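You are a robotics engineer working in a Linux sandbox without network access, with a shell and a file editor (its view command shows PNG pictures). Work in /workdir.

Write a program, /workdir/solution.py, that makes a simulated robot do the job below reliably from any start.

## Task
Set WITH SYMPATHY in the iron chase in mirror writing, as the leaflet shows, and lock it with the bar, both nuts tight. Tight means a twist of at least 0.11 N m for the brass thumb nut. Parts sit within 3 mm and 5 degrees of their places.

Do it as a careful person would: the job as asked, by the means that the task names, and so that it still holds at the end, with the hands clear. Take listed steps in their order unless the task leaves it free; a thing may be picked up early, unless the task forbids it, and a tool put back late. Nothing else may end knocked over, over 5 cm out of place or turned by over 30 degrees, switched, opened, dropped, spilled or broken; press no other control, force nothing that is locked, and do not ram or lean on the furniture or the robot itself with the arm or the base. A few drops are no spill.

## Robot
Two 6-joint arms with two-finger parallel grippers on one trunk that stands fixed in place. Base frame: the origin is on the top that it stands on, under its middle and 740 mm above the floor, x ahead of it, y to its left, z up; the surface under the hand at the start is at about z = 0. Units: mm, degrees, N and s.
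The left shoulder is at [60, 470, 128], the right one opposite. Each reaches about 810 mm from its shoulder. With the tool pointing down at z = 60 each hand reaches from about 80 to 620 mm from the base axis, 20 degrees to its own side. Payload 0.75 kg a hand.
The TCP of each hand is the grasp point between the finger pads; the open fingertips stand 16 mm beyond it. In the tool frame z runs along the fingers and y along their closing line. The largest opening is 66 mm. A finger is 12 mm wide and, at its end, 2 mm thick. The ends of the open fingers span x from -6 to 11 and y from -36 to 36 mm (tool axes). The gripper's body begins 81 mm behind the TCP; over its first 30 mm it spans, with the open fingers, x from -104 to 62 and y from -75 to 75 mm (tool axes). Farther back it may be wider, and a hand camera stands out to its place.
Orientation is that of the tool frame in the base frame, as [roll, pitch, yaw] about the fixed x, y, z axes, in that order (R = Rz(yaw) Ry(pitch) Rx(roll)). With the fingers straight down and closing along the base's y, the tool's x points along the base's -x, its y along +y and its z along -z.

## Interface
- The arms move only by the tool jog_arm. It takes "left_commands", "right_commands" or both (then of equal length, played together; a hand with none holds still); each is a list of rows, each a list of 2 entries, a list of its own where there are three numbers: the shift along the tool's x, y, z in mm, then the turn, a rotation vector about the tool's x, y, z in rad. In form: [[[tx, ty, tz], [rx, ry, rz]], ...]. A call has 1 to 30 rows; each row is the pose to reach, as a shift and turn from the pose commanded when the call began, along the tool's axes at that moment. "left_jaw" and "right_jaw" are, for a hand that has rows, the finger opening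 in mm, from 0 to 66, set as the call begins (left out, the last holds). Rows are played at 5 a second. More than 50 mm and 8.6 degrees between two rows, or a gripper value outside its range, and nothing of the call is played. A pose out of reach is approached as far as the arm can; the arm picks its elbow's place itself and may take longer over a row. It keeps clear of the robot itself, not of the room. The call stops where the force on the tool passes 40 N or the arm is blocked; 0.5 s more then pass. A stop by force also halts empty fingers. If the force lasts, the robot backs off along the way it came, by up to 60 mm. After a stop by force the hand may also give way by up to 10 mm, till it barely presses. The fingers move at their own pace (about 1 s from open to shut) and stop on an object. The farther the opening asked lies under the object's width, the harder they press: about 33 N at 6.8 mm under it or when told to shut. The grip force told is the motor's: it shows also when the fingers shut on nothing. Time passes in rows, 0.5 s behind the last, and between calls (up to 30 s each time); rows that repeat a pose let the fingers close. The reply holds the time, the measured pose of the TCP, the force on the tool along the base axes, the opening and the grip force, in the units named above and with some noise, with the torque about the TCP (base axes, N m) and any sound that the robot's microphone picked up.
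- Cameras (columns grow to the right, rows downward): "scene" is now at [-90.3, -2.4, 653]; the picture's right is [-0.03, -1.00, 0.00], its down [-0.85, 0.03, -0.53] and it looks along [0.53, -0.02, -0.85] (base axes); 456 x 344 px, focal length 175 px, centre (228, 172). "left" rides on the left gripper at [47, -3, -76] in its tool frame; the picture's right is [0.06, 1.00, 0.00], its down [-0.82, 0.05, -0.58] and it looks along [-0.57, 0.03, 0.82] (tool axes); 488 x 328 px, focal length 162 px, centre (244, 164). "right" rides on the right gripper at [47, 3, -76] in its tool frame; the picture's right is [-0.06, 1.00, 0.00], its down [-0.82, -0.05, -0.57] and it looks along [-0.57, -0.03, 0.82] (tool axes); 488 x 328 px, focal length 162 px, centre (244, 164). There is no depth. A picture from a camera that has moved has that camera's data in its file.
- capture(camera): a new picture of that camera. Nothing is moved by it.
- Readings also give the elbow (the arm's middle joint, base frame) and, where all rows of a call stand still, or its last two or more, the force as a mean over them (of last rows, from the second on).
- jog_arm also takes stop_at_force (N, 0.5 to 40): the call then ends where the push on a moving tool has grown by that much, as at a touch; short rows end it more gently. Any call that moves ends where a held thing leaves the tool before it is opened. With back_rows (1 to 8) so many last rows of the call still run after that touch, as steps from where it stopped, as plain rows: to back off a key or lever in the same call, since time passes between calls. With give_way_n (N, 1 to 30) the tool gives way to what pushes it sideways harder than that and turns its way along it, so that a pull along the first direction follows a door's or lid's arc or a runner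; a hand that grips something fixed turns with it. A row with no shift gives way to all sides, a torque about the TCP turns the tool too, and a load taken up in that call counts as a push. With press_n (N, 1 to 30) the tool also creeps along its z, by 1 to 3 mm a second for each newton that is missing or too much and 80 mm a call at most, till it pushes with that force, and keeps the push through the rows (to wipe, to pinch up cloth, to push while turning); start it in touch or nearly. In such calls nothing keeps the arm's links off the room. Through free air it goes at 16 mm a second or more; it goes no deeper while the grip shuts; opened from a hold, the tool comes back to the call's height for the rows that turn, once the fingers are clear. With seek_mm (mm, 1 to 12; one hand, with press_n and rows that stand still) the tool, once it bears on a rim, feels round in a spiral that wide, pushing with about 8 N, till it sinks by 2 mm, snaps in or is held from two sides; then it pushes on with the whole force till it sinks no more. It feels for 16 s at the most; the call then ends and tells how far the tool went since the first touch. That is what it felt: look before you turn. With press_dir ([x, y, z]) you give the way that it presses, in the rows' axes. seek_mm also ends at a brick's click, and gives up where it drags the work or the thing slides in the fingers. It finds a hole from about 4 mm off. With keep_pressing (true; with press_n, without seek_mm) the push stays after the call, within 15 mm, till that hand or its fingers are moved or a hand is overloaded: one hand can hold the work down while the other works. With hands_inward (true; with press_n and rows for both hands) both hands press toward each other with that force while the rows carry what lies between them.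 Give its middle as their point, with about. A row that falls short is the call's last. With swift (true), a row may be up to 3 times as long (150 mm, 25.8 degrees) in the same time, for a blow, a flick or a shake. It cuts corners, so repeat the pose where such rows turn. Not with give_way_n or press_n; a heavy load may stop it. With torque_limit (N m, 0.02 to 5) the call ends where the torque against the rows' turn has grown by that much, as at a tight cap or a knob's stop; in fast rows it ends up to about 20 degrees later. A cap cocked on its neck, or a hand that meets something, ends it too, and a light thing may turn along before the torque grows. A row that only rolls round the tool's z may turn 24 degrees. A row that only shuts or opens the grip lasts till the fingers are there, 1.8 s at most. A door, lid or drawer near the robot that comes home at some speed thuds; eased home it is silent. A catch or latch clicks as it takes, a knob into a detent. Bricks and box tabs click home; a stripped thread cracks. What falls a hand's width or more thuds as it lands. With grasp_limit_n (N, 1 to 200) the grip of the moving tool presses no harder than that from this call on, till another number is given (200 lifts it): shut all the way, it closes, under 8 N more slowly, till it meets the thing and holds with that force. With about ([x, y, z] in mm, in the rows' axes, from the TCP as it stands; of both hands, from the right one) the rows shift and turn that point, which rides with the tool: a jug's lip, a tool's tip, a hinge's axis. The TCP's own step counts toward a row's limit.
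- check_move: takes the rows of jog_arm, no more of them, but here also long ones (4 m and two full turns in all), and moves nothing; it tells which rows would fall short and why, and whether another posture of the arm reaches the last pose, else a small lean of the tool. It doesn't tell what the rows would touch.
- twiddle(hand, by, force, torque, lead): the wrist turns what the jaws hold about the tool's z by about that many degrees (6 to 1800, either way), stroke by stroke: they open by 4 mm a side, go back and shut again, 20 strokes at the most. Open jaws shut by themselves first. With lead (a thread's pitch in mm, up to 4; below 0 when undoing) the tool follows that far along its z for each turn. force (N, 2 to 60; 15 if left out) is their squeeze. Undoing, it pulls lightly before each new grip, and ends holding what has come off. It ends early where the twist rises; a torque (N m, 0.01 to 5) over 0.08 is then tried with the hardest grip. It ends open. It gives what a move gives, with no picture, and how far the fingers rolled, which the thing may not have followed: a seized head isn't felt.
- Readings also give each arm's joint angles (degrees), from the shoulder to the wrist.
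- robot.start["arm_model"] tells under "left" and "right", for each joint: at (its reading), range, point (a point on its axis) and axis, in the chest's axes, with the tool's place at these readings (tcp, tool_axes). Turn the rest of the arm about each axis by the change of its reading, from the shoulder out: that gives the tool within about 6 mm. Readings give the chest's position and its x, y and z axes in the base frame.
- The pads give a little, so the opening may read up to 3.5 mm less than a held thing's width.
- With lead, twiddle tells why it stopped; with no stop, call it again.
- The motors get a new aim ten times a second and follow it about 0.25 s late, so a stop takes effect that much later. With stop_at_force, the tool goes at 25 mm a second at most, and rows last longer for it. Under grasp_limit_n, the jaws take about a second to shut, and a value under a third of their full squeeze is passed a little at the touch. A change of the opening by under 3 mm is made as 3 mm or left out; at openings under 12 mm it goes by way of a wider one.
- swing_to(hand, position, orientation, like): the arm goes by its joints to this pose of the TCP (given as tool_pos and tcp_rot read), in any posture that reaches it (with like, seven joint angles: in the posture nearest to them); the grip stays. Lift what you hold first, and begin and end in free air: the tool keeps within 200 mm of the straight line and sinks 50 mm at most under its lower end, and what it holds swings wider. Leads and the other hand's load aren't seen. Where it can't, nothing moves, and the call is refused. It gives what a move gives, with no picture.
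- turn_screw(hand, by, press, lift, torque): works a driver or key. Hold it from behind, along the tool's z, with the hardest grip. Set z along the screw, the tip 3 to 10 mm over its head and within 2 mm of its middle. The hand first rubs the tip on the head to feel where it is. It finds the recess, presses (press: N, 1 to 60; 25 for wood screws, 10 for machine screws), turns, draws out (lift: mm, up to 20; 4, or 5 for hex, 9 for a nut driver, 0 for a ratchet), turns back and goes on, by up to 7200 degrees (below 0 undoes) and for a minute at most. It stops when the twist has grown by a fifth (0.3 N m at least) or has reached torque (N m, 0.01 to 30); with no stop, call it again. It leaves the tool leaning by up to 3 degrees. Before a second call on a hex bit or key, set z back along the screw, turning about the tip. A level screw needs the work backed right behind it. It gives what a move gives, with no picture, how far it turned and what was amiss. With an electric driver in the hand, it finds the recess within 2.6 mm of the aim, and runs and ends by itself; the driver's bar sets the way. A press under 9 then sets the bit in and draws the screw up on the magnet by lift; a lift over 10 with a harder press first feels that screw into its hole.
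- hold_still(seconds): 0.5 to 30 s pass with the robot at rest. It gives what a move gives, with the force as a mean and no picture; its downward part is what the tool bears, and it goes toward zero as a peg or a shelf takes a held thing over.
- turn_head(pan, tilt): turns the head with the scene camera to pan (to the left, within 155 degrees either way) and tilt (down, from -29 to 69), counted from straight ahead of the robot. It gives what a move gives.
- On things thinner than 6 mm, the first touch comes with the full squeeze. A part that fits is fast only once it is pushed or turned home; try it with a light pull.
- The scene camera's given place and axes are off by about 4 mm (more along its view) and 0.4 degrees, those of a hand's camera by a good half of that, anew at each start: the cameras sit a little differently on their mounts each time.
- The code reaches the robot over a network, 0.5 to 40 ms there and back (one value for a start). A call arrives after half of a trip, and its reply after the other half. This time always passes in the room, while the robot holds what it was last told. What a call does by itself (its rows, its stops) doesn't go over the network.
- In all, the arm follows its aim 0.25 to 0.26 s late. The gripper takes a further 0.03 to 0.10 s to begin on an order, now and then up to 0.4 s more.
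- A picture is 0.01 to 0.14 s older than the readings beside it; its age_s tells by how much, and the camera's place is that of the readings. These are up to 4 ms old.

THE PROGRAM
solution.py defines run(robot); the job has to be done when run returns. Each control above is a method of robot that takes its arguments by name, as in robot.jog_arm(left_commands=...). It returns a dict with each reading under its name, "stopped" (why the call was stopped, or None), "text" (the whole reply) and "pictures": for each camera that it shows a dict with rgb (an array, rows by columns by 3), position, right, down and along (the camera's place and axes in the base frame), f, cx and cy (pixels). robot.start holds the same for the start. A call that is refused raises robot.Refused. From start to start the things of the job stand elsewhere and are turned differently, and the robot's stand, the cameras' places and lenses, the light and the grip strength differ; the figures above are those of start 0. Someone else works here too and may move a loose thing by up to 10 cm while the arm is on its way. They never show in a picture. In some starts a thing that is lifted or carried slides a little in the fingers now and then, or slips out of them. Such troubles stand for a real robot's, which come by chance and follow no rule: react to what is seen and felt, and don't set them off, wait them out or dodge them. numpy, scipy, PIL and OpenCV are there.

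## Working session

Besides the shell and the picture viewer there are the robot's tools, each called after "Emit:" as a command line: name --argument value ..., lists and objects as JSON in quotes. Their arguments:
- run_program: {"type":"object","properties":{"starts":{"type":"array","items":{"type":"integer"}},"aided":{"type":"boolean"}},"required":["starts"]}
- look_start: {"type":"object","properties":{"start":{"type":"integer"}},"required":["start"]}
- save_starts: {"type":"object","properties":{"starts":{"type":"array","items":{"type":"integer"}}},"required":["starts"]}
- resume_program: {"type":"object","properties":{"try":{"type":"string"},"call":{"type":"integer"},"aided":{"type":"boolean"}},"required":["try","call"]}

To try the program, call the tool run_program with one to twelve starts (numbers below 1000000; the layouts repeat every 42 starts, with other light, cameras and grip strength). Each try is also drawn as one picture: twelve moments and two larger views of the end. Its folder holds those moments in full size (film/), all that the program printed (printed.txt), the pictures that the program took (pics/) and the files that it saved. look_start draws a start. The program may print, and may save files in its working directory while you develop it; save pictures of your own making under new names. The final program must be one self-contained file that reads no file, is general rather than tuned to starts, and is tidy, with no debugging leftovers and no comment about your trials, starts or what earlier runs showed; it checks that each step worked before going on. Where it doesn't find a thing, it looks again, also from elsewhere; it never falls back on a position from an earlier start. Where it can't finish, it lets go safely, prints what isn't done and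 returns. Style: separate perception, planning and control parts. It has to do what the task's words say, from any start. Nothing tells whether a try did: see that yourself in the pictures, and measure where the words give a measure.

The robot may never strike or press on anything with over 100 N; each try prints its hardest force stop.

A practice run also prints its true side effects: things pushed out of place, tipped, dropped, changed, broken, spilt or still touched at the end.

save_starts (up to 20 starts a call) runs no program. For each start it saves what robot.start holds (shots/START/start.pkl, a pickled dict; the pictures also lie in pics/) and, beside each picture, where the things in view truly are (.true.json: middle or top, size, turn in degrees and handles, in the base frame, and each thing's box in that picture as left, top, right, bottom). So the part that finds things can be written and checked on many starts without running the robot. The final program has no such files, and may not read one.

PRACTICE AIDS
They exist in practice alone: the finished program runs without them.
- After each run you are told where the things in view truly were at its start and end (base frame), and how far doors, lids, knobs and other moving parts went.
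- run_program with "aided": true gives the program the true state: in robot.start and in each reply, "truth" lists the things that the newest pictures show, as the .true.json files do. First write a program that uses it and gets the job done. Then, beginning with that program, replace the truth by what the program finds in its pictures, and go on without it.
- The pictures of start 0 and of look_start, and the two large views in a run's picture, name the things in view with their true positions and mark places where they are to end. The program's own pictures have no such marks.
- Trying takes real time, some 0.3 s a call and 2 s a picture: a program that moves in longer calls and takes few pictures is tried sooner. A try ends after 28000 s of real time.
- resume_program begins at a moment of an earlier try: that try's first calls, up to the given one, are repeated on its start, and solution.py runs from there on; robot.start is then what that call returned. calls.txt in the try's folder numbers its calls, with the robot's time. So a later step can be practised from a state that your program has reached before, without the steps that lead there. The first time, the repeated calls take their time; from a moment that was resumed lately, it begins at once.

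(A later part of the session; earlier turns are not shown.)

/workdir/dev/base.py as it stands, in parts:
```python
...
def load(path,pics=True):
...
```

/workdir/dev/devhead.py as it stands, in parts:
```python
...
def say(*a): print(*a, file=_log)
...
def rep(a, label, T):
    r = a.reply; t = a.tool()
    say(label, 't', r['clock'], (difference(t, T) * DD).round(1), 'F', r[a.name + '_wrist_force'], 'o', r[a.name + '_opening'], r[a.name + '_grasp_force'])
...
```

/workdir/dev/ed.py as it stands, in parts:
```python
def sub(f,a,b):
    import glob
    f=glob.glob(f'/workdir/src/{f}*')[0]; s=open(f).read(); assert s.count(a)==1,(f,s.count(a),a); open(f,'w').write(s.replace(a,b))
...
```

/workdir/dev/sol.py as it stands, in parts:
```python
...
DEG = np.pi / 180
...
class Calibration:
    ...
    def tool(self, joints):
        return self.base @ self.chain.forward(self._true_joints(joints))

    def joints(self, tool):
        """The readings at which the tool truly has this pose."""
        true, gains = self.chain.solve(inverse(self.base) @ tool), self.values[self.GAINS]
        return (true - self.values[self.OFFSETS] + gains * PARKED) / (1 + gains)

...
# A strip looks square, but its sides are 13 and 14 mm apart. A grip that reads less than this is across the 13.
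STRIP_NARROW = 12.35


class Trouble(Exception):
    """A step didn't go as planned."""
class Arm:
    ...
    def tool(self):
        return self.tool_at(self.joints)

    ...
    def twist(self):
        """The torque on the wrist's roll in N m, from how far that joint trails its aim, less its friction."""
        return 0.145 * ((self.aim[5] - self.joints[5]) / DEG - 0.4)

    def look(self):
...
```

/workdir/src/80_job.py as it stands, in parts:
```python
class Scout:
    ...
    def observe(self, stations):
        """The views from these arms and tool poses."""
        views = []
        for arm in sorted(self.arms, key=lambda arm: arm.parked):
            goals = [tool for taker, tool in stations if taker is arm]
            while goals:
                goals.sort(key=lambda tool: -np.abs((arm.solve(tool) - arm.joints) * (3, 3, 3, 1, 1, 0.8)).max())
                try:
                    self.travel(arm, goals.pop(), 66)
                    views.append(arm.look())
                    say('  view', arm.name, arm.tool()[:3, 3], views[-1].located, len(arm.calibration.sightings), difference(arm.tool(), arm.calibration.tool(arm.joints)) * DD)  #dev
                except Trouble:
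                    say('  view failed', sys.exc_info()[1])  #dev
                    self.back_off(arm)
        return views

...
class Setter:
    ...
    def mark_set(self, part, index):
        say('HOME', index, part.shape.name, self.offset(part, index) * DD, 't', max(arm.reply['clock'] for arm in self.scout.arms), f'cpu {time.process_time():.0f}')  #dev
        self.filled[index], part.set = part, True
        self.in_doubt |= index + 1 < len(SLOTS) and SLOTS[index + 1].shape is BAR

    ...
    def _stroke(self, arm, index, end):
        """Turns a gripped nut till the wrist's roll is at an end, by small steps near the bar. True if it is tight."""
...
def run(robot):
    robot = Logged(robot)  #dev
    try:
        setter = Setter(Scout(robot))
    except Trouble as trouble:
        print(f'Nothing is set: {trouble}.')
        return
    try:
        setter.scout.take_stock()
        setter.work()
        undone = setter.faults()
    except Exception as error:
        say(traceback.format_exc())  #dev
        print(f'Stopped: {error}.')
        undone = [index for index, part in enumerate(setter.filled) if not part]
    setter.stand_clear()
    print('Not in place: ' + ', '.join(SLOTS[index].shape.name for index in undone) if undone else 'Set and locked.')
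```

```bash
cd /workdir && python3 - <<'EOF'
import glob,re
for d in sorted(glob.glob('runs/04[4-9]_start*')):
    L=open(d+'/dev.txt').read().splitlines()
    cur=[]
    for l in L:
        m=re.match(r'\s+turn (\d+) tw (\S+) (\S+)',l)
        if m: cur.append((int(m[1]),float(m[2]),float(m[3]),l))
        if re.match(r'\s+back',l): cur.append((0,0,0,'|'))
        if (l.startswith('HOME 17') or l.startswith('HOME 18')) and cur:
            k=max(cur[-12:],key=lambda c:c[1])
            if k[1]<0.235:
                print(d[5:],' '.join('|' if c[3]=='|' else f'{c[0]}:{c[1]:.2f}/{c[2]:.2f}' for c in cur[-10:]))
            cur=[]
EOF
grep -E '^\s+(turn|back|shut|nut)' runs/049_start3048/dev.txt | tail -22 | cut -c1-170
```

```text
044_start1008 2118:0.01/-0.02 2128:0.05/0.05 2138:0.05/0.01 2142:0.03/0.01 2151:0.06/0.09 2155:0.06/0.01 2158:0.14/0.11 2161:0.14/0.11 2165:0.09/0.11 2168:0.14/0.14
044_start2020 2148:-0.04/0.03 2157:0.05/0.08 2166:0.05/0.10 2169:0.09/0.14 2171:0.09/0.13 2174:0.13/0.16 2176:0.18/0.20 2178:0.16/0.23 2181:0.15/0.23 2183:0.14/0.20
044_start2028 2134:-0.04/0.06 2144:-0.02/0.03 2154:0.01/0.06 2163:0.07/0.08 2167:-0.01/0.08 2176:0.13/0.16 2179:0.18/0.20 2182:0.11/0.16 2185:0.08/0.14 2188:0.08/0.16
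044_start2061 2113:0.08/0.08 2117:0.03/0.00 2126:0.03/0.02 2136:0.04/0.05 2145:0.06/0.04 2149:0.12/0.06 2152:0.14/0.06 2155:0.08/0.06 2158:0.13/0.05 2161:0.07/0.12
045_start3010 2151:-0.01/0.02 2161:0.00/-0.02 2170:0.07/0.13 2173:0.11/0.12 2176:0.12/0.12 2179:0.13/0.18 2181:0.20/0.23 2184:0.19/0.21 2186:0.17/0.23 2188:0.20/0.31
045_start3011 2163:0.01/0.08 2172:0.11/0.14 2175:0.12/0.14 2178:0.15/0.25 2180:0.16/0.28 2183:0.17/0.30 2185:0.22/0.25 2188:0.19/0.25 2190:0.19/0.20 2193:0.17/0.16
046_start3013 2132:-0.06/0.00 2142:-0.05/0.03 2152:-0.04/0.06 2162:0.03/0.09 2170:0.15/0.21 2173:0.19/0.22 2175:0.21/0.27 2177:0.20/0.22 2180:0.11/0.23 2183:0.11/0.14
046_start3018 2131:0.01/0.03 2140:0.01/0.00 2150:-0.04/0.03 2160:0.02/0.01 2169:0.07/0.12 2172:0.06/0.09 2175:0.14/0.14 2178:0.07/0.06 2182:0.06/0.12 2184:0.11/0.16
047_start3024 2161:0.06/0.07 2165:0.03/0.06 2174:0.13/0.08 2176:0.17/0.14 2179:0.15/0.13 2182:0.16/0.19 2184:0.21/0.21 2188:0.10/0.13 2191:0.09/0.13 2194:0.12/0.14
047_start3026 2160:0.04/0.05 2169:0.07/0.07 2172:0.06/0.05 2175:0.13/0.13 2178:0.13/0.11 2181:0.15/0.22 2183:0.18/0.20 2186:0.14/0.19 2188:0.08/0.10 2192:0.08/0.13
047_start3030 2152:-0.07/0.02 2162:-0.03/0.04 2172:-0.01/0.04 2181:0.06/0.14 2184:0.06/0.09 2188:0.05/0.18 2190:0.16/0.20 2193:0.15/0.20 2196:0.15/0.23 2198:0.16/0.25
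048_start3037 2120:-0.02/0.05 2130:0.01/0.03 2140:0.01/0.01 2149:0.02/0.01 2159:0.04/0.04 2168:0.05/0.09 2177:0.15/0.13 2180:0.12/0.17 2184:0.07/0.10 2187:0.07/0.11
049_start3036 2161:0.06/0.03 2165:0.01/0.07 2174:0.09/0.10 2178:0.06/0.11 2180:0.14/0.18 2183:0.13/0.17 2186:0.17/0.23 2189:0.10/0.18 2192:0.10/0.19 2196:-0.00/0.05
049_start3046 2161:0.05/0.02 2165:0.07/0.04 2169:0.07/0.07 2172:0.10/0.09 2175:0.13/0.14 2178:0.16/0.13 2181:0.20/0.20 2184:0.17/0.23 2186:0.14/0.29 2189:0.11/0.21
049_start3047 2148:0.00/0.00 2158:0.04/0.04 2168:-0.02/0.06 2177:0.01/0.07 2186:0.10/0.15 2189:0.14/0.17 2191:0.23/0.16 2193:0.21/0.27 2196:0.22/0.29 2198:0.23/0.34
049_start3048 2119:0.09/0.00 2124:-0.05/-0.02 2133:0.01/0.07 2143:0.04/0.07 2152:0.04/0.03 2162:0.00/0.08 2170:0.15/0.10 2173:0.14/0.11 2176:0.15/0.19 2179:0.08/0.17
049_start3050 2140:-0.01/0.03 2150:0.04/0.03 2160:0.01/0.08 2169:0.05/0.11 2173:0.08/0.16 2176:0.13/0.23 2178:0.14/0.19 2181:0.09/0.19 2184:0.12/0.12 2188:0.10/0.13
049_start3052 2131:0.03/0.03 2141:0.02/-0.01 2151:0.01/0.06 2160:0.06/0.05 2164:0.05/0.06 2168:0.05/0.09 2176:0.17/0.19 2180:0.11/0.09 2183:0.07/0.09 2186:0.12/0.10
    back t 949.7 [ 0.5 -1.3 -0.2 -0.2 -0.3  0.2] F [2.7, -2.7, -1.0] o 35.0 0.1
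    shut t 953.8 [ 0.5 -0.8 -0.  -0.1 -0.3 -0. ] F [0.3, -0.6, 0.7] o 25.0 31.4
      turn 2052 tw 0.04 0.06 t 956.3 [0. 0. 0. 0. 0. 0.] F [-3.8, 5.7, 1.3] o 25.0 30.9
      turn 2061 tw 0.01 0.05 t 957.2 [0. 0. 0. 0. 0. 0.] F [-4.4, 6.9, 1.6] o 25.0 30.6
      turn 2071 tw 0.04 0.06 t 958.2 [0. 0. 0. 0. 0. 0.] F [-3.6, 6.5, 2.5] o 25.0 31.0
      turn 2080 tw 0.06 0.04 t 959.1 [0. 0. 0. 0. 0. 0.] F [-3.6, 6.9, 3.6] o 25.0 31.5
      turn 2084 tw 0.05 0.03 t 960.1 [0. 0. 0. 0. 0. 0.] F [-4.4, 7.8, 2.5] o 25.0 31.4
      turn 2087 tw 0.05 0.04 t 961.0 [0. 0. 0. 0. 0. 0.] F [-3.9, 6.8, 2.8] o 25.0 30.7
      turn 2091 tw -0.03 -0.01 t 962.0 [0. 0. 0. 0. 0. 0.] F [-2.4, 6.9, 0.2] o 25.0 30.9
      turn 2101 tw 0.02 0.05 t 962.9 [0. 0. 0. 0. 0. 0.] F [-2.3, 6.1, 4.6] o 25.0 30.9
      turn 2110 tw 0.04 0.05 t 963.9 [0. 0. 0. 0. 0. 0.] F [0.6, -1.0, 1.3] o 25.0 31.3
      turn 2119 tw 0.09 0.0 t 964.8 [0. 0. 0. 0. 0. 0.] F [2.2, -1.2, 1.5] o 25.0 31.5
      turn 2124 tw -0.05 -0.02 t 965.8 [0. 0. 0. 0. 0. 0.] F [-0.5, 4.6, 0.3] o 25.0 31.3
      turn 2133 tw 0.01 0.07 t 966.7 [0. 0. 0. 0. 0. 0.] F [-0.3, 1.7, 1.8] o 25.0 31.5
      turn 2143 tw 0.04 0.07 t 967.7 [0. 0. 0. 0. 0. 0.] F [1.1, -2.0, 0.2] o 25.0 31.3
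      turn 2152 tw 0.04 0.03 t 968.6 [0. 0. 0. 0. 0. 0.] F [3.8, -5.0, -1.2] o 25.0 30.8
      turn 2162 tw 0.00 0.08 t 969.6 [0. 0. 0. 0. 0. 0.] F [4.2, -4.5, -0.9] o 25.0 31.3
      turn 2170 tw 0.15 0.1 t 970.5 [0. 0. 0. 0. 0. 0.] F [4.5, -4.5, -1.7] o 25.0 30.4
      turn 2173 tw 0.14 0.11 t 971.5 [0. 0. 0. 0. 0. 0.] F [4.4, -4.6, -3.0] o 25.0 31.0
      turn 2176 tw 0.15 0.19 t 972.4 [0. 0. 0. 0. 0. 0.] F [3.7, -4.7, -0.6] o 25.0 31.0
      turn 2179 tw 0.08 0.17 t 973.3 [0. 0. 0. 0. 0. 0.] F [4.2, -5.8, -2.3] o 25.0 31.2
    nut 0.7719164989779024 [ 0.03 -0.   -0.93 -0.    0.    0.  ]
```

```bash
cd /workdir && python3 - <<'EOF'
import glob,re,numpy as np
A=[];S=[]
for d in sorted(glob.glob('runs/04[4-9]_start*')):
    cur=[]
    for l in open(d+'/dev.txt').read().splitlines():
        m=re.match(r'\s+turn (\d+) tw (\S+) (\S+)',l)
        if m: cur.append((int(m[1]),float(m[2]),float(m[3])))
        if (l.startswith('HOME 17') or l.startswith('HOME 18')) and cur:
            c=np.array(cur);cur=[]
            f=c[(c[:,0]>1900)&(c[:,0]<2140)]
            if len(f)>5:
                A.append(f); S.append([f[:,1].mean(),f[:,1].std(),f[:,2].mean(),f[:,2].std(),len(f),c[-1,0],len(c)])
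S=np.array(S);F=np.vstack(A)
print(len(S),'nuts; per-nut mean tw %.3f+-%.3f sd %.3f | torque %.3f+-%.3f sd %.3f n %.1f'%(S[:,0].mean(),S[:,0].std(),S[:,1].mean(),S[:,2].mean(),S[:,2].std(),S[:,3].mean(),S[:,4].mean()))
print('corr',np.corrcoef(F[:,1],F[:,2])[0,1],'max',F[:,1].max(),F[:,2].max(),((F[:,1]+F[:,2])/2).max(),((F[:,1]+F[:,2])/2).std())
print('end angle pct',np.percentile(S[:,5],[0,2,10,50,90,98,100]))
EOF
cat dev/devhead.py | cut -c1-200; sed -n 522,562p src/80_job.py; grep -n 'THREAD\|NUT_HOLD\|NUT_OPENING' src/20_shapes.py src/60_plan.py
```

```text
137 nuts; per-nut mean tw -0.001+-0.019 sd 0.027 | torque 0.026+-0.009 sd 0.023 n 10.5
corr 0.26185468444231086 max 0.12 0.1 0.09 0.023798442918831018
end angle pct [2161.   2173.44 2178.6  2186.   2198.   2202.   2808.  ]


import sys, time, pickle, os, traceback
sys.path.insert(0, '/workdir/dev')
from base import Logged
np.set_printoptions(precision=2, suppress=True, linewidth=200)
cv2.setNumThreads(1)
_log = open('dev.txt' if '/runs/' in os.getcwd() else os.environ.get('DEVLOG', '/dev/null'), 'w', buffering=1)
KIND, STOP, START, DD = ["survey"], [99], [0], np.array([1, 1, 1, 57.3, 57.3, 57.3])
def say(*a): print(*a, file=_log)
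def desc(p): return f"{p.shape.name}({p.centre[0]:.1f},{p.centre[1]:.1f},{p.centre[2]:.1f}) y{heading(p.frame)/DEG:.0f} t{lean(p.frame)/DEG:.0f} m{p.match:.2f} g{p.gain:.0f} v{len(p.views)}{'F' * p.fl
def rep(a, label, T):
    r = a.reply; t = a.tool()
    say(label, 't', r['clock'], (difference(t, T) * DD).round(1), 'F', r[a.name + '_wrist_force'], 'o', r[a.name + '_opening'], r[a.name + '_grasp_force'])
def snap(st):
    sc=st.scout
    return dict(clock=max(a.reply["clock"] for a in sc.arms), base=sc.planner.base, leaflet=getattr(sc.bench,"leaflet",None),
      parts=[dict(name=p.shape.name,frame=p.frame.copy(),match=p.match,flat=p.flat,set=p.set,sure=p.sure,studies=p.studies) for p in sc.bench.parts],
      filled=[sc.bench.parts.index(p) if p in sc.bench.parts else None for p in st.filled],
      arms=[dict(values=a.calibration.values.copy(),joints=a.joints.copy(),aim=a.aim.copy(),anchor=a.anchor.copy(),parked=a.parked) for a in sc.arms],
      failures=[(a.name,f) for a,f in sc.planner.failures])
        """Takes the hand clockwise round a nut's axis. Returns the last pose aimed at."""
        start = heading(inverse(self._hold_nut(index, 0) @ inverse(NUT_HOLD)) @ arm.tool() @ inverse(NUT_HOLD))
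        yaws = np.linspace(start, start - angle, 2 + int(abs(angle) / (15 * DEG)))
        tools = [self._hold_nut(index, yaw) for yaw in yaws[1:]]
        arm.follow([arm.solve(tool) for tool in tools], 70, free=False, **options)
        return tools[-1]

    def _stroke(self, arm, index, end):
        """Turns a gripped nut till the wrist's roll is at an end, by small steps near the bar. True if it is tight."""
        twists = [0.0]
        while arm.joints[5] < end - 3 * DEG:
            start, free_run = arm.joints[5], THREAD * 2 * np.pi - self.started[index][1]
            angle = min(end - start, max(free_run, (4 if twists[-1] > 0.05 else 10) * DEG))
            self._swivel(arm, index, angle, **({'torque_limit': 0.15} if angle > 20 * DEG else {}))
            self.started[index][1] += arm.joints[5] - start
            twists.append(arm.twist())
            rep(arm, f'      turn {self.started[index][1] / DEG:.0f} tw {twists[-1]:.2f} {arm.reply[arm.name + "_torque"][2]}', arm.tool())  #dev
            if twists[-1] > 0.24 or max(twists[:-3], default=0) > max(0.13, max(twists[-3:]) - 0.01):
                return True
        return False

    def turn_nut(self, arm, index):
        """Screws down the nut between the fingers, stroke by stroke."""
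        low, high = arm.roll_range()
        say('    range', low / DEG, high / DEG, arm.joints / DEG)  #dev
        try:
            while not self._stroke(arm, index, high):
                if self.started[index][1] > 10 * 2 * np.pi:
                    raise Trouble('the nut does not get tight')
                arm.set_jaw(NUT_OPENING)
                goal = self._swivel(arm, index, low - arm.joints[5])
                rep(arm, '    back', goal)  #dev
                arm.settle(goal, 1.2, 1.5, 3)
                self._grip_nut(arm)
                rep(arm, '    shut', goal)  #dev
        finally:
            arm.set_jaw(NUT_OPENING)
        self.scout.back_off(arm)
        if self._nut_height(arm, index) < 4:
            self.mark_set(self.started[index][0], index)

src/20_shapes.py:36:STUD_X, STUD_Y, STUD_TOP, THREAD = -47.5, 55.0, 20.7, 5.7
src/60_plan.py:4:PUSH_OPENING, NUT_OPENING = 56, 35
src/60_plan.py:7:NUT_HOLD = pose(ry(np.pi), (3.3, 0, NUT_HALF[2] - 15 + TIP[2]))
src/60_plan.py:40:        return [Grasp(yaw @ NUT_HOLD, 2 * NUT_HALF[0], 0) for yaw in symmetries(NUT)]
```

```bash
cd /workdir && cat dev/base.py | sed -n '/class Logged/,/^def /p' | head -50; python3 - <<'EOF'
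import sys,pickle
sys.path.insert(0,'dev')
import json,glob
f=sorted(glob.glob('shots/0/pics/*.true.json'))
for g in f:
    j=json.load(open(g)); print(g,type(j)); 
    L=j if isinstance(j,list) else j.get('things',j)
    print(json.dumps(L)[:500])
    print([t.get('name') for t in L] if isinstance(L,list) else list(L))
EOF
```

```text
class Logged:
    """wraps robot; appends every call to log.pkl (pictures by file index)"""
    def __init__(s,robot):
        s._r=robot; s.start=robot.start; s.Refused=robot.Refused; s._f=open('log.pkl','wb'); s._n=0; s._dump('start',{},robot.start)
    def _dump(s,n,k,r):
        if isinstance(r,dict):
            r={a:b for a,b in r.items()}
            if 'pictures' in r: r['pictures']={c:{a:(cv2.imencode('.png',b)[1] if a=='rgb' else b) for a,b in p.items()} for c,p in r['pictures'].items()}
        pickle.dump((n,k,r),s._f); s._f.flush()
    def note(s,name,**k): s._dump('note:'+name,k,None)
    def __getattr__(s,name):
        def f(**k):
            try: r=getattr(s._r,name)(**k)
            except s.Refused as e:
                s._dump('refused:'+name,k,str(e)); raise
            s._dump(name,k,r); return r
        return f
def load(path,pics=True):
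shots/0/pics/000_left.true.json <class 'dict'>
[{"name": "iron chase", "centre": [297.0, 35.0, 26.0], "size": [199.0, 131.0, 30.0], "yaw": -90.0, "tilt": 0, "foot_top_z": [11.0, 41.0], "box": [100, 0, 277, 95]}, {"name": "butterfly block", "centre": [219.0, -358.0, 23.0], "size": [44.0, 30.0, 23.0], "yaw": -98.0, "tilt": 0, "foot_top_z": [11.0, 34.0]}, {"name": "letter w block", "centre": [169.0, 309.0, 12.0], "size": [29.0, 30.0, 23.0], "yaw": 58.0, "tilt": 0, "foot_top_z": [0.0, 23.0]}, {"name": "letter i block", "centre": [366.0, -172.0, 
['iron chase', 'butterfly block', 'letter w block', 'letter i block', 'letter t block', 'letter h block', 'butterfly block', 'letter s block', 'letter y block', 'letter m block', 'letter p block', 'letter a block', 'letter t block', 'letter h block', 'letter y block', 'spacing strip']
shots/0/pics/000_right.true.json <class 'dict'>
[{"name": "iron chase", "centre": [297.0, 35.0, 26.0], "size": [199.0, 131.0, 30.0], "yaw": -90.0, "tilt": 0, "foot_top_z": [11.0, 41.0], "box": [325, 21, 477, 115]}, {"name": "butterfly block", "centre": [219.0, -358.0, 23.0], "size": [44.0, 30.0, 23.0], "yaw": -98.0, "tilt": 0, "foot_top_z": [11.0, 34.0], "box": [158, 40, 190, 61]}, {"name": "letter w block", "centre": [169.0, 309.0, 12.0], "size": [29.0, 30.0, 23.0], "yaw": 58.0, "tilt": 0, "foot_top_z": [0.0, 23.0]}, {"name": "letter i block
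['iron chase', 'butterfly block', 'letter w block', 'letter i block', 'letter t block', 'letter h block', 'butterfly block', 'letter s block', 'letter y block', 'letter m block', 'letter p block', 'letter a block', 'letter t block', 'letter h block', 'letter y block', 'spacing strip']
shots/0/pics/000_scene.true.json <class 'dict'>
[{"name": "iron chase", "centre": [297.0, 35.0, 26.0], "size": [199.0, 131.0, 30.0], "yaw": -90.0, "tilt": 0, "foot_top_z": [11.0, 41.0], "box": [190, 159, 240, 190]}, {"name": "butterfly block", "centre": [219.0, -358.0, 23.0], "size": [44.0, 30.0, 23.0], "yaw": -98.0, "tilt": 0, "foot_top_z": [11.0, 34.0], "box": [306, 183, 320, 193]}, {"name": "letter w block", "centre": [169.0, 309.0, 12.0], "size": [29.0, 30.0, 23.0], "yaw": 58.0, "tilt": 0, "foot_top_z": [0.0, 23.0], "box": [137, 200, 150,
['iron chase', 'butterfly block', 'letter w block', 'letter i block', 'letter t block', 'letter h block', 'butterfly block', 'letter s block', 'letter y block', 'letter m block', 'letter p block', 'letter a block', 'letter t block', 'letter h block', 'letter y block', 'spacing strip']
```

```bash
cd /workdir && python3 - <<'EOF'
import sys
sys.path.insert(0,'/workdir/dev')
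from ed import *
sub('70','''        """The torque on the wrist's roll in N m, from how far that joint trails its aim, less its friction."""
        return 0.145 * ((self.aim[5] - self.joints[5]) / DEG - 0.4)
''','''        """The torque on the wrist's roll in N m, less its friction: the mean of two noisy measures of it.

        One is the robot's reading; the other is how far that joint trails its aim."""
        read = -self.tool()[:3, 2] @ self.reply[self.name + '_torque'] - 0.03
        return (read + 0.145 * ((self.aim[5] - self.joints[5]) / DEG - 0.4)) / 2
''')
sub('70','''STRIP_NARROW = 12.35
''','''STRIP_NARROW = 12.35
# Twists on a nut in N m. It needs 0.11; for the noise in their measure it is given FIRM once, or SNUG in three grips.
SEATED, SNUG, FIRM = 0.1, 0.16, 0.23
''')
sub('80','''        """Turns a gripped nut till the wrist's roll is at an end, by small steps near the bar. True if it is tight."""
        twists = [0.0]
        while arm.joints[5] < end - 3 * DEG:
''','''        """Turns a gripped nut, by small steps near the bar, and returns the greatest twist that is felt.

        It goes on till the wrist's roll is at an end, the nut is firm or the fingers slip round on a seated nut."""
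        twists = [0.0]
        while arm.joints[5] < end - 3 * DEG and twists[-1] < FIRM and max(twists[:-10], default=0) < SEATED:
''')
sub('80','''            rep(arm, f'      turn {self.started[index][1] / DEG:.0f} tw {twists[-1]:.2f} {arm.reply[arm.name + "_torque"][2]}', arm.tool())  #dev
            if twists[-1] > 0.24 or max(twists[:-3], default=0) > max(0.13, max(twists[-3:]) - 0.01):
                return True
        return False
''','''            rep(arm, f'      turn {self.started[index][1] / DEG:.0f} tw {twists[-1]:.2f} {arm.reply[arm.name + "_torque"][2]} {true_nut(arm)} {arm.reply.get("sound")}', arm.tool())  #dev
        return max(twists)
''')
sub('80','''        try:
            while not self._stroke(arm, index, high):
                if self.started''','''        hide(self.scout, arm)  #dev
        try:
            twists = [self._stroke(arm, index, high)]
            while twists[-1] < FIRM and sum(twist > SNUG for twist in twists) < 3:
                if self.started''')
sub('80','''                rep(arm, '    shut', goal)  #dev
        finally:''','''                rep(arm, f'    shut {true_nut(arm)}', goal)  #dev
                twists.append(self._stroke(arm, index, high))
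        finally:''')
sub('80','''            self.mark_set(self.started[index][0], index)
''','''            self.mark_set(self.started[index][0], index)
            print(f'A nut is tightened to {max(twists):.2f} N m.')
''')
sub('80','''            except Trouble:
                say('TROUBLE', sys.exc_info()[1])  #dev
''','''            except Trouble as trouble:
                say('TROUBLE', sys.exc_info()[1])  #dev
                print(f'Trying again: {trouble}.')
''')
EOF
cat >> dev/devhead.py <<'EOF'
def _nut(arm, reply):
    p = np.array(arm.reply[arm.name + '_tool_pos'])
    for t in reply.get('truth') or []:
        if 'nut' in t['name'] and np.linalg.norm(np.array(t['centre'][:2]) - p[:2]) < 40:
            return f"TRUE[{t['yaw']},{t['centre'][2]},{t['tilt']}]"
def true_nut(arm):
    if 'truth' not in arm.reply: return ''
    return _nut(arm, arm.reply) or _nut(arm, arm.robot.capture(camera=arm.name)) or 'TRUE[?]'
def hide(scout, arm):
    if 'truth' not in arm.reply: return
    scout.robot.turn_head(pan=140, tilt=-20); scout.robot.capture(camera='scene')
    for a in scout.arms: scout.robot.capture(camera=a.name)
    say('    nut start', true_nut(arm))
EOF
dev/build.sh; sed -n 529,570p src/80_job.py; python3 - <<'EOF'
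import sys
sys.path.insert(0,'/workdir/dev')
from base import load
L=load('/workdir/runs/049_start3052/log.pkl',pics=False)
r=[x for x in L if x[0]=='jog_arm'][-30][2]
print(list(r)); print(r['text'][:900]); print(str(r['truth'])[:300])
EOF
```

```text
    def _stroke(self, arm, index, end):
        """Turns a gripped nut, by small steps near the bar, and returns the greatest twist that is felt.

        It goes on till the wrist's roll is at an end, the nut is firm or the fingers slip round on a seated nut."""
        twists = [0.0]
        while arm.joints[5] < end - 3 * DEG and twists[-1] < FIRM and max(twists[:-10], default=0) < SEATED:
            start, free_run = arm.joints[5], THREAD * 2 * np.pi - self.started[index][1]
            angle = min(end - start, max(free_run, (4 if twists[-1] > 0.05 else 10) * DEG))
            self._swivel(arm, index, angle, **({'torque_limit': 0.15} if angle > 20 * DEG else {}))
            self.started[index][1] += arm.joints[5] - start
            twists.append(arm.twist())
            rep(arm, f'      turn {self.started[index][1] / DEG:.0f} tw {twists[-1]:.2f} {arm.reply[arm.name + "_torque"][2]} {true_nut(arm)} {arm.reply.get("sound")}', arm.tool())  #dev
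        return max(twists)

    def turn_nut(self, arm, index):
        """Screws down the nut between the fingers, stroke by stroke."""
        low, high = arm.roll_range()
        say('    range', low / DEG, high / DEG, arm.joints / DEG)  #dev
        hide(self.scout, arm)  #dev
        try:
            twists = [self._stroke(arm, index, high)]
            while twists[-1] < FIRM and sum(twist > SNUG for twist in twists) < 3:
                if self.started[index][1] > 10 * 2 * np.pi:
                    raise Trouble('the nut does not get tight')
                arm.set_jaw(NUT_OPENING)
                goal = self._swivel(arm, index, low - arm.joints[5])
                rep(arm, '    back', goal)  #dev
                arm.settle(goal, 1.2, 1.5, 3)
                self._grip_nut(arm)
                rep(arm, f'    shut {true_nut(arm)}', goal)  #dev
                twists.append(self._stroke(arm, index, high))
        finally:
            arm.set_jaw(NUT_OPENING)
        self.scout.back_off(arm)
        if self._nut_height(arm, index) < 4:
            self.mark_set(self.started[index][0], index)
            print(f'A nut is tightened to {max(twists):.2f} N m.')

    def strangers(self, index):
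        """The loose parts that lie in or on the chase, save one that is in the place to be filled next."""
        return [part for part in self.bench.loose if within(part, self.bench.chase)
                and not (part.shape is SLOTS[index].shape and self.is_placed(part, index))]Traceback (most recent call last):
  File "<stdin>", line 4, in <module>
  File "/workdir/dev/base.py", line 57, in load
    with open(path+'/log.pkl','rb') as f:
         ~~~~^^^^^^^^^^^^^^^^^^^^^^
NotADirectoryError: [Errno 20] Not a directory: '/workdir/runs/049_start3052/log.pkl/log.pkl'
```

```bash
cd /workdir && python3 - <<'EOF'
import sys,glob,re,numpy as np
sys.path.insert(0,'/workdir/dev')
from base import load
L=load('/workdir/runs/049_start3052',pics=False)
r=[x for x in L if x[0]=='jog_arm'][-30][2]
print(list(r)); print(str(r['truth'])[:200])
V=[]
for d in sorted(glob.glob('runs/04[4-9]_start*')):
    for l in open(d+'/dev.txt').read().splitlines():
        m=re.match(r'\s+turn (\d+) tw (\S+) (\S+)',l)
        if m and int(m[1])<2060: V.append((int(m[1]),float(m[2]),float(m[3])))
V=np.array(V); c=(V[:,1]+V[:,2]-.03)/2
print(len(V),c.mean(),c.std(),np.sort(c)[-6:],V[np.argsort(c)[-3:]])
EOF
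```

```text
['stopped', 'text', 'clock', 'left_tool_pos', 'left_tcp_rot', 'left_wrist_force', 'left_mean force', 'left_torque', 'left_opening', 'left_grasp_force', 'left_joint angles', 'left_elbow', 'right_tool_pos', 'right_tcp_rot', 'right_wrist_force', 'right_mean force', 'right_torque', 'right_opening', 'right_grasp_force', 'right_joint angles', 'right_elbow', "left joints allow a turn about the tool's z of", 'chest position', 'chest axes', 'head pan, tilt', 'truth', 'pictures']
[{'name': 'iron chase', 'centre': [298.0, 135.0, 26.0], 'size': [199.0, 131.0, 30.0], 'yaw': -90.0, 'tilt': 0, 'foot_top_z': [11.0, 41.0]}, {'name': 'butterfly block', 'centre': [335.0, 197.0, 29.0], 
991 -0.004475277497477294 0.02428964856778722 [0.05  0.05  0.055 0.055 0.055 0.07 ] [[1.387e+03 6.000e-02 8.000e-02]
 [9.050e+02 9.000e-02 5.000e-02]
 [2.052e+03 1.000e-01 7.000e-02]]
```

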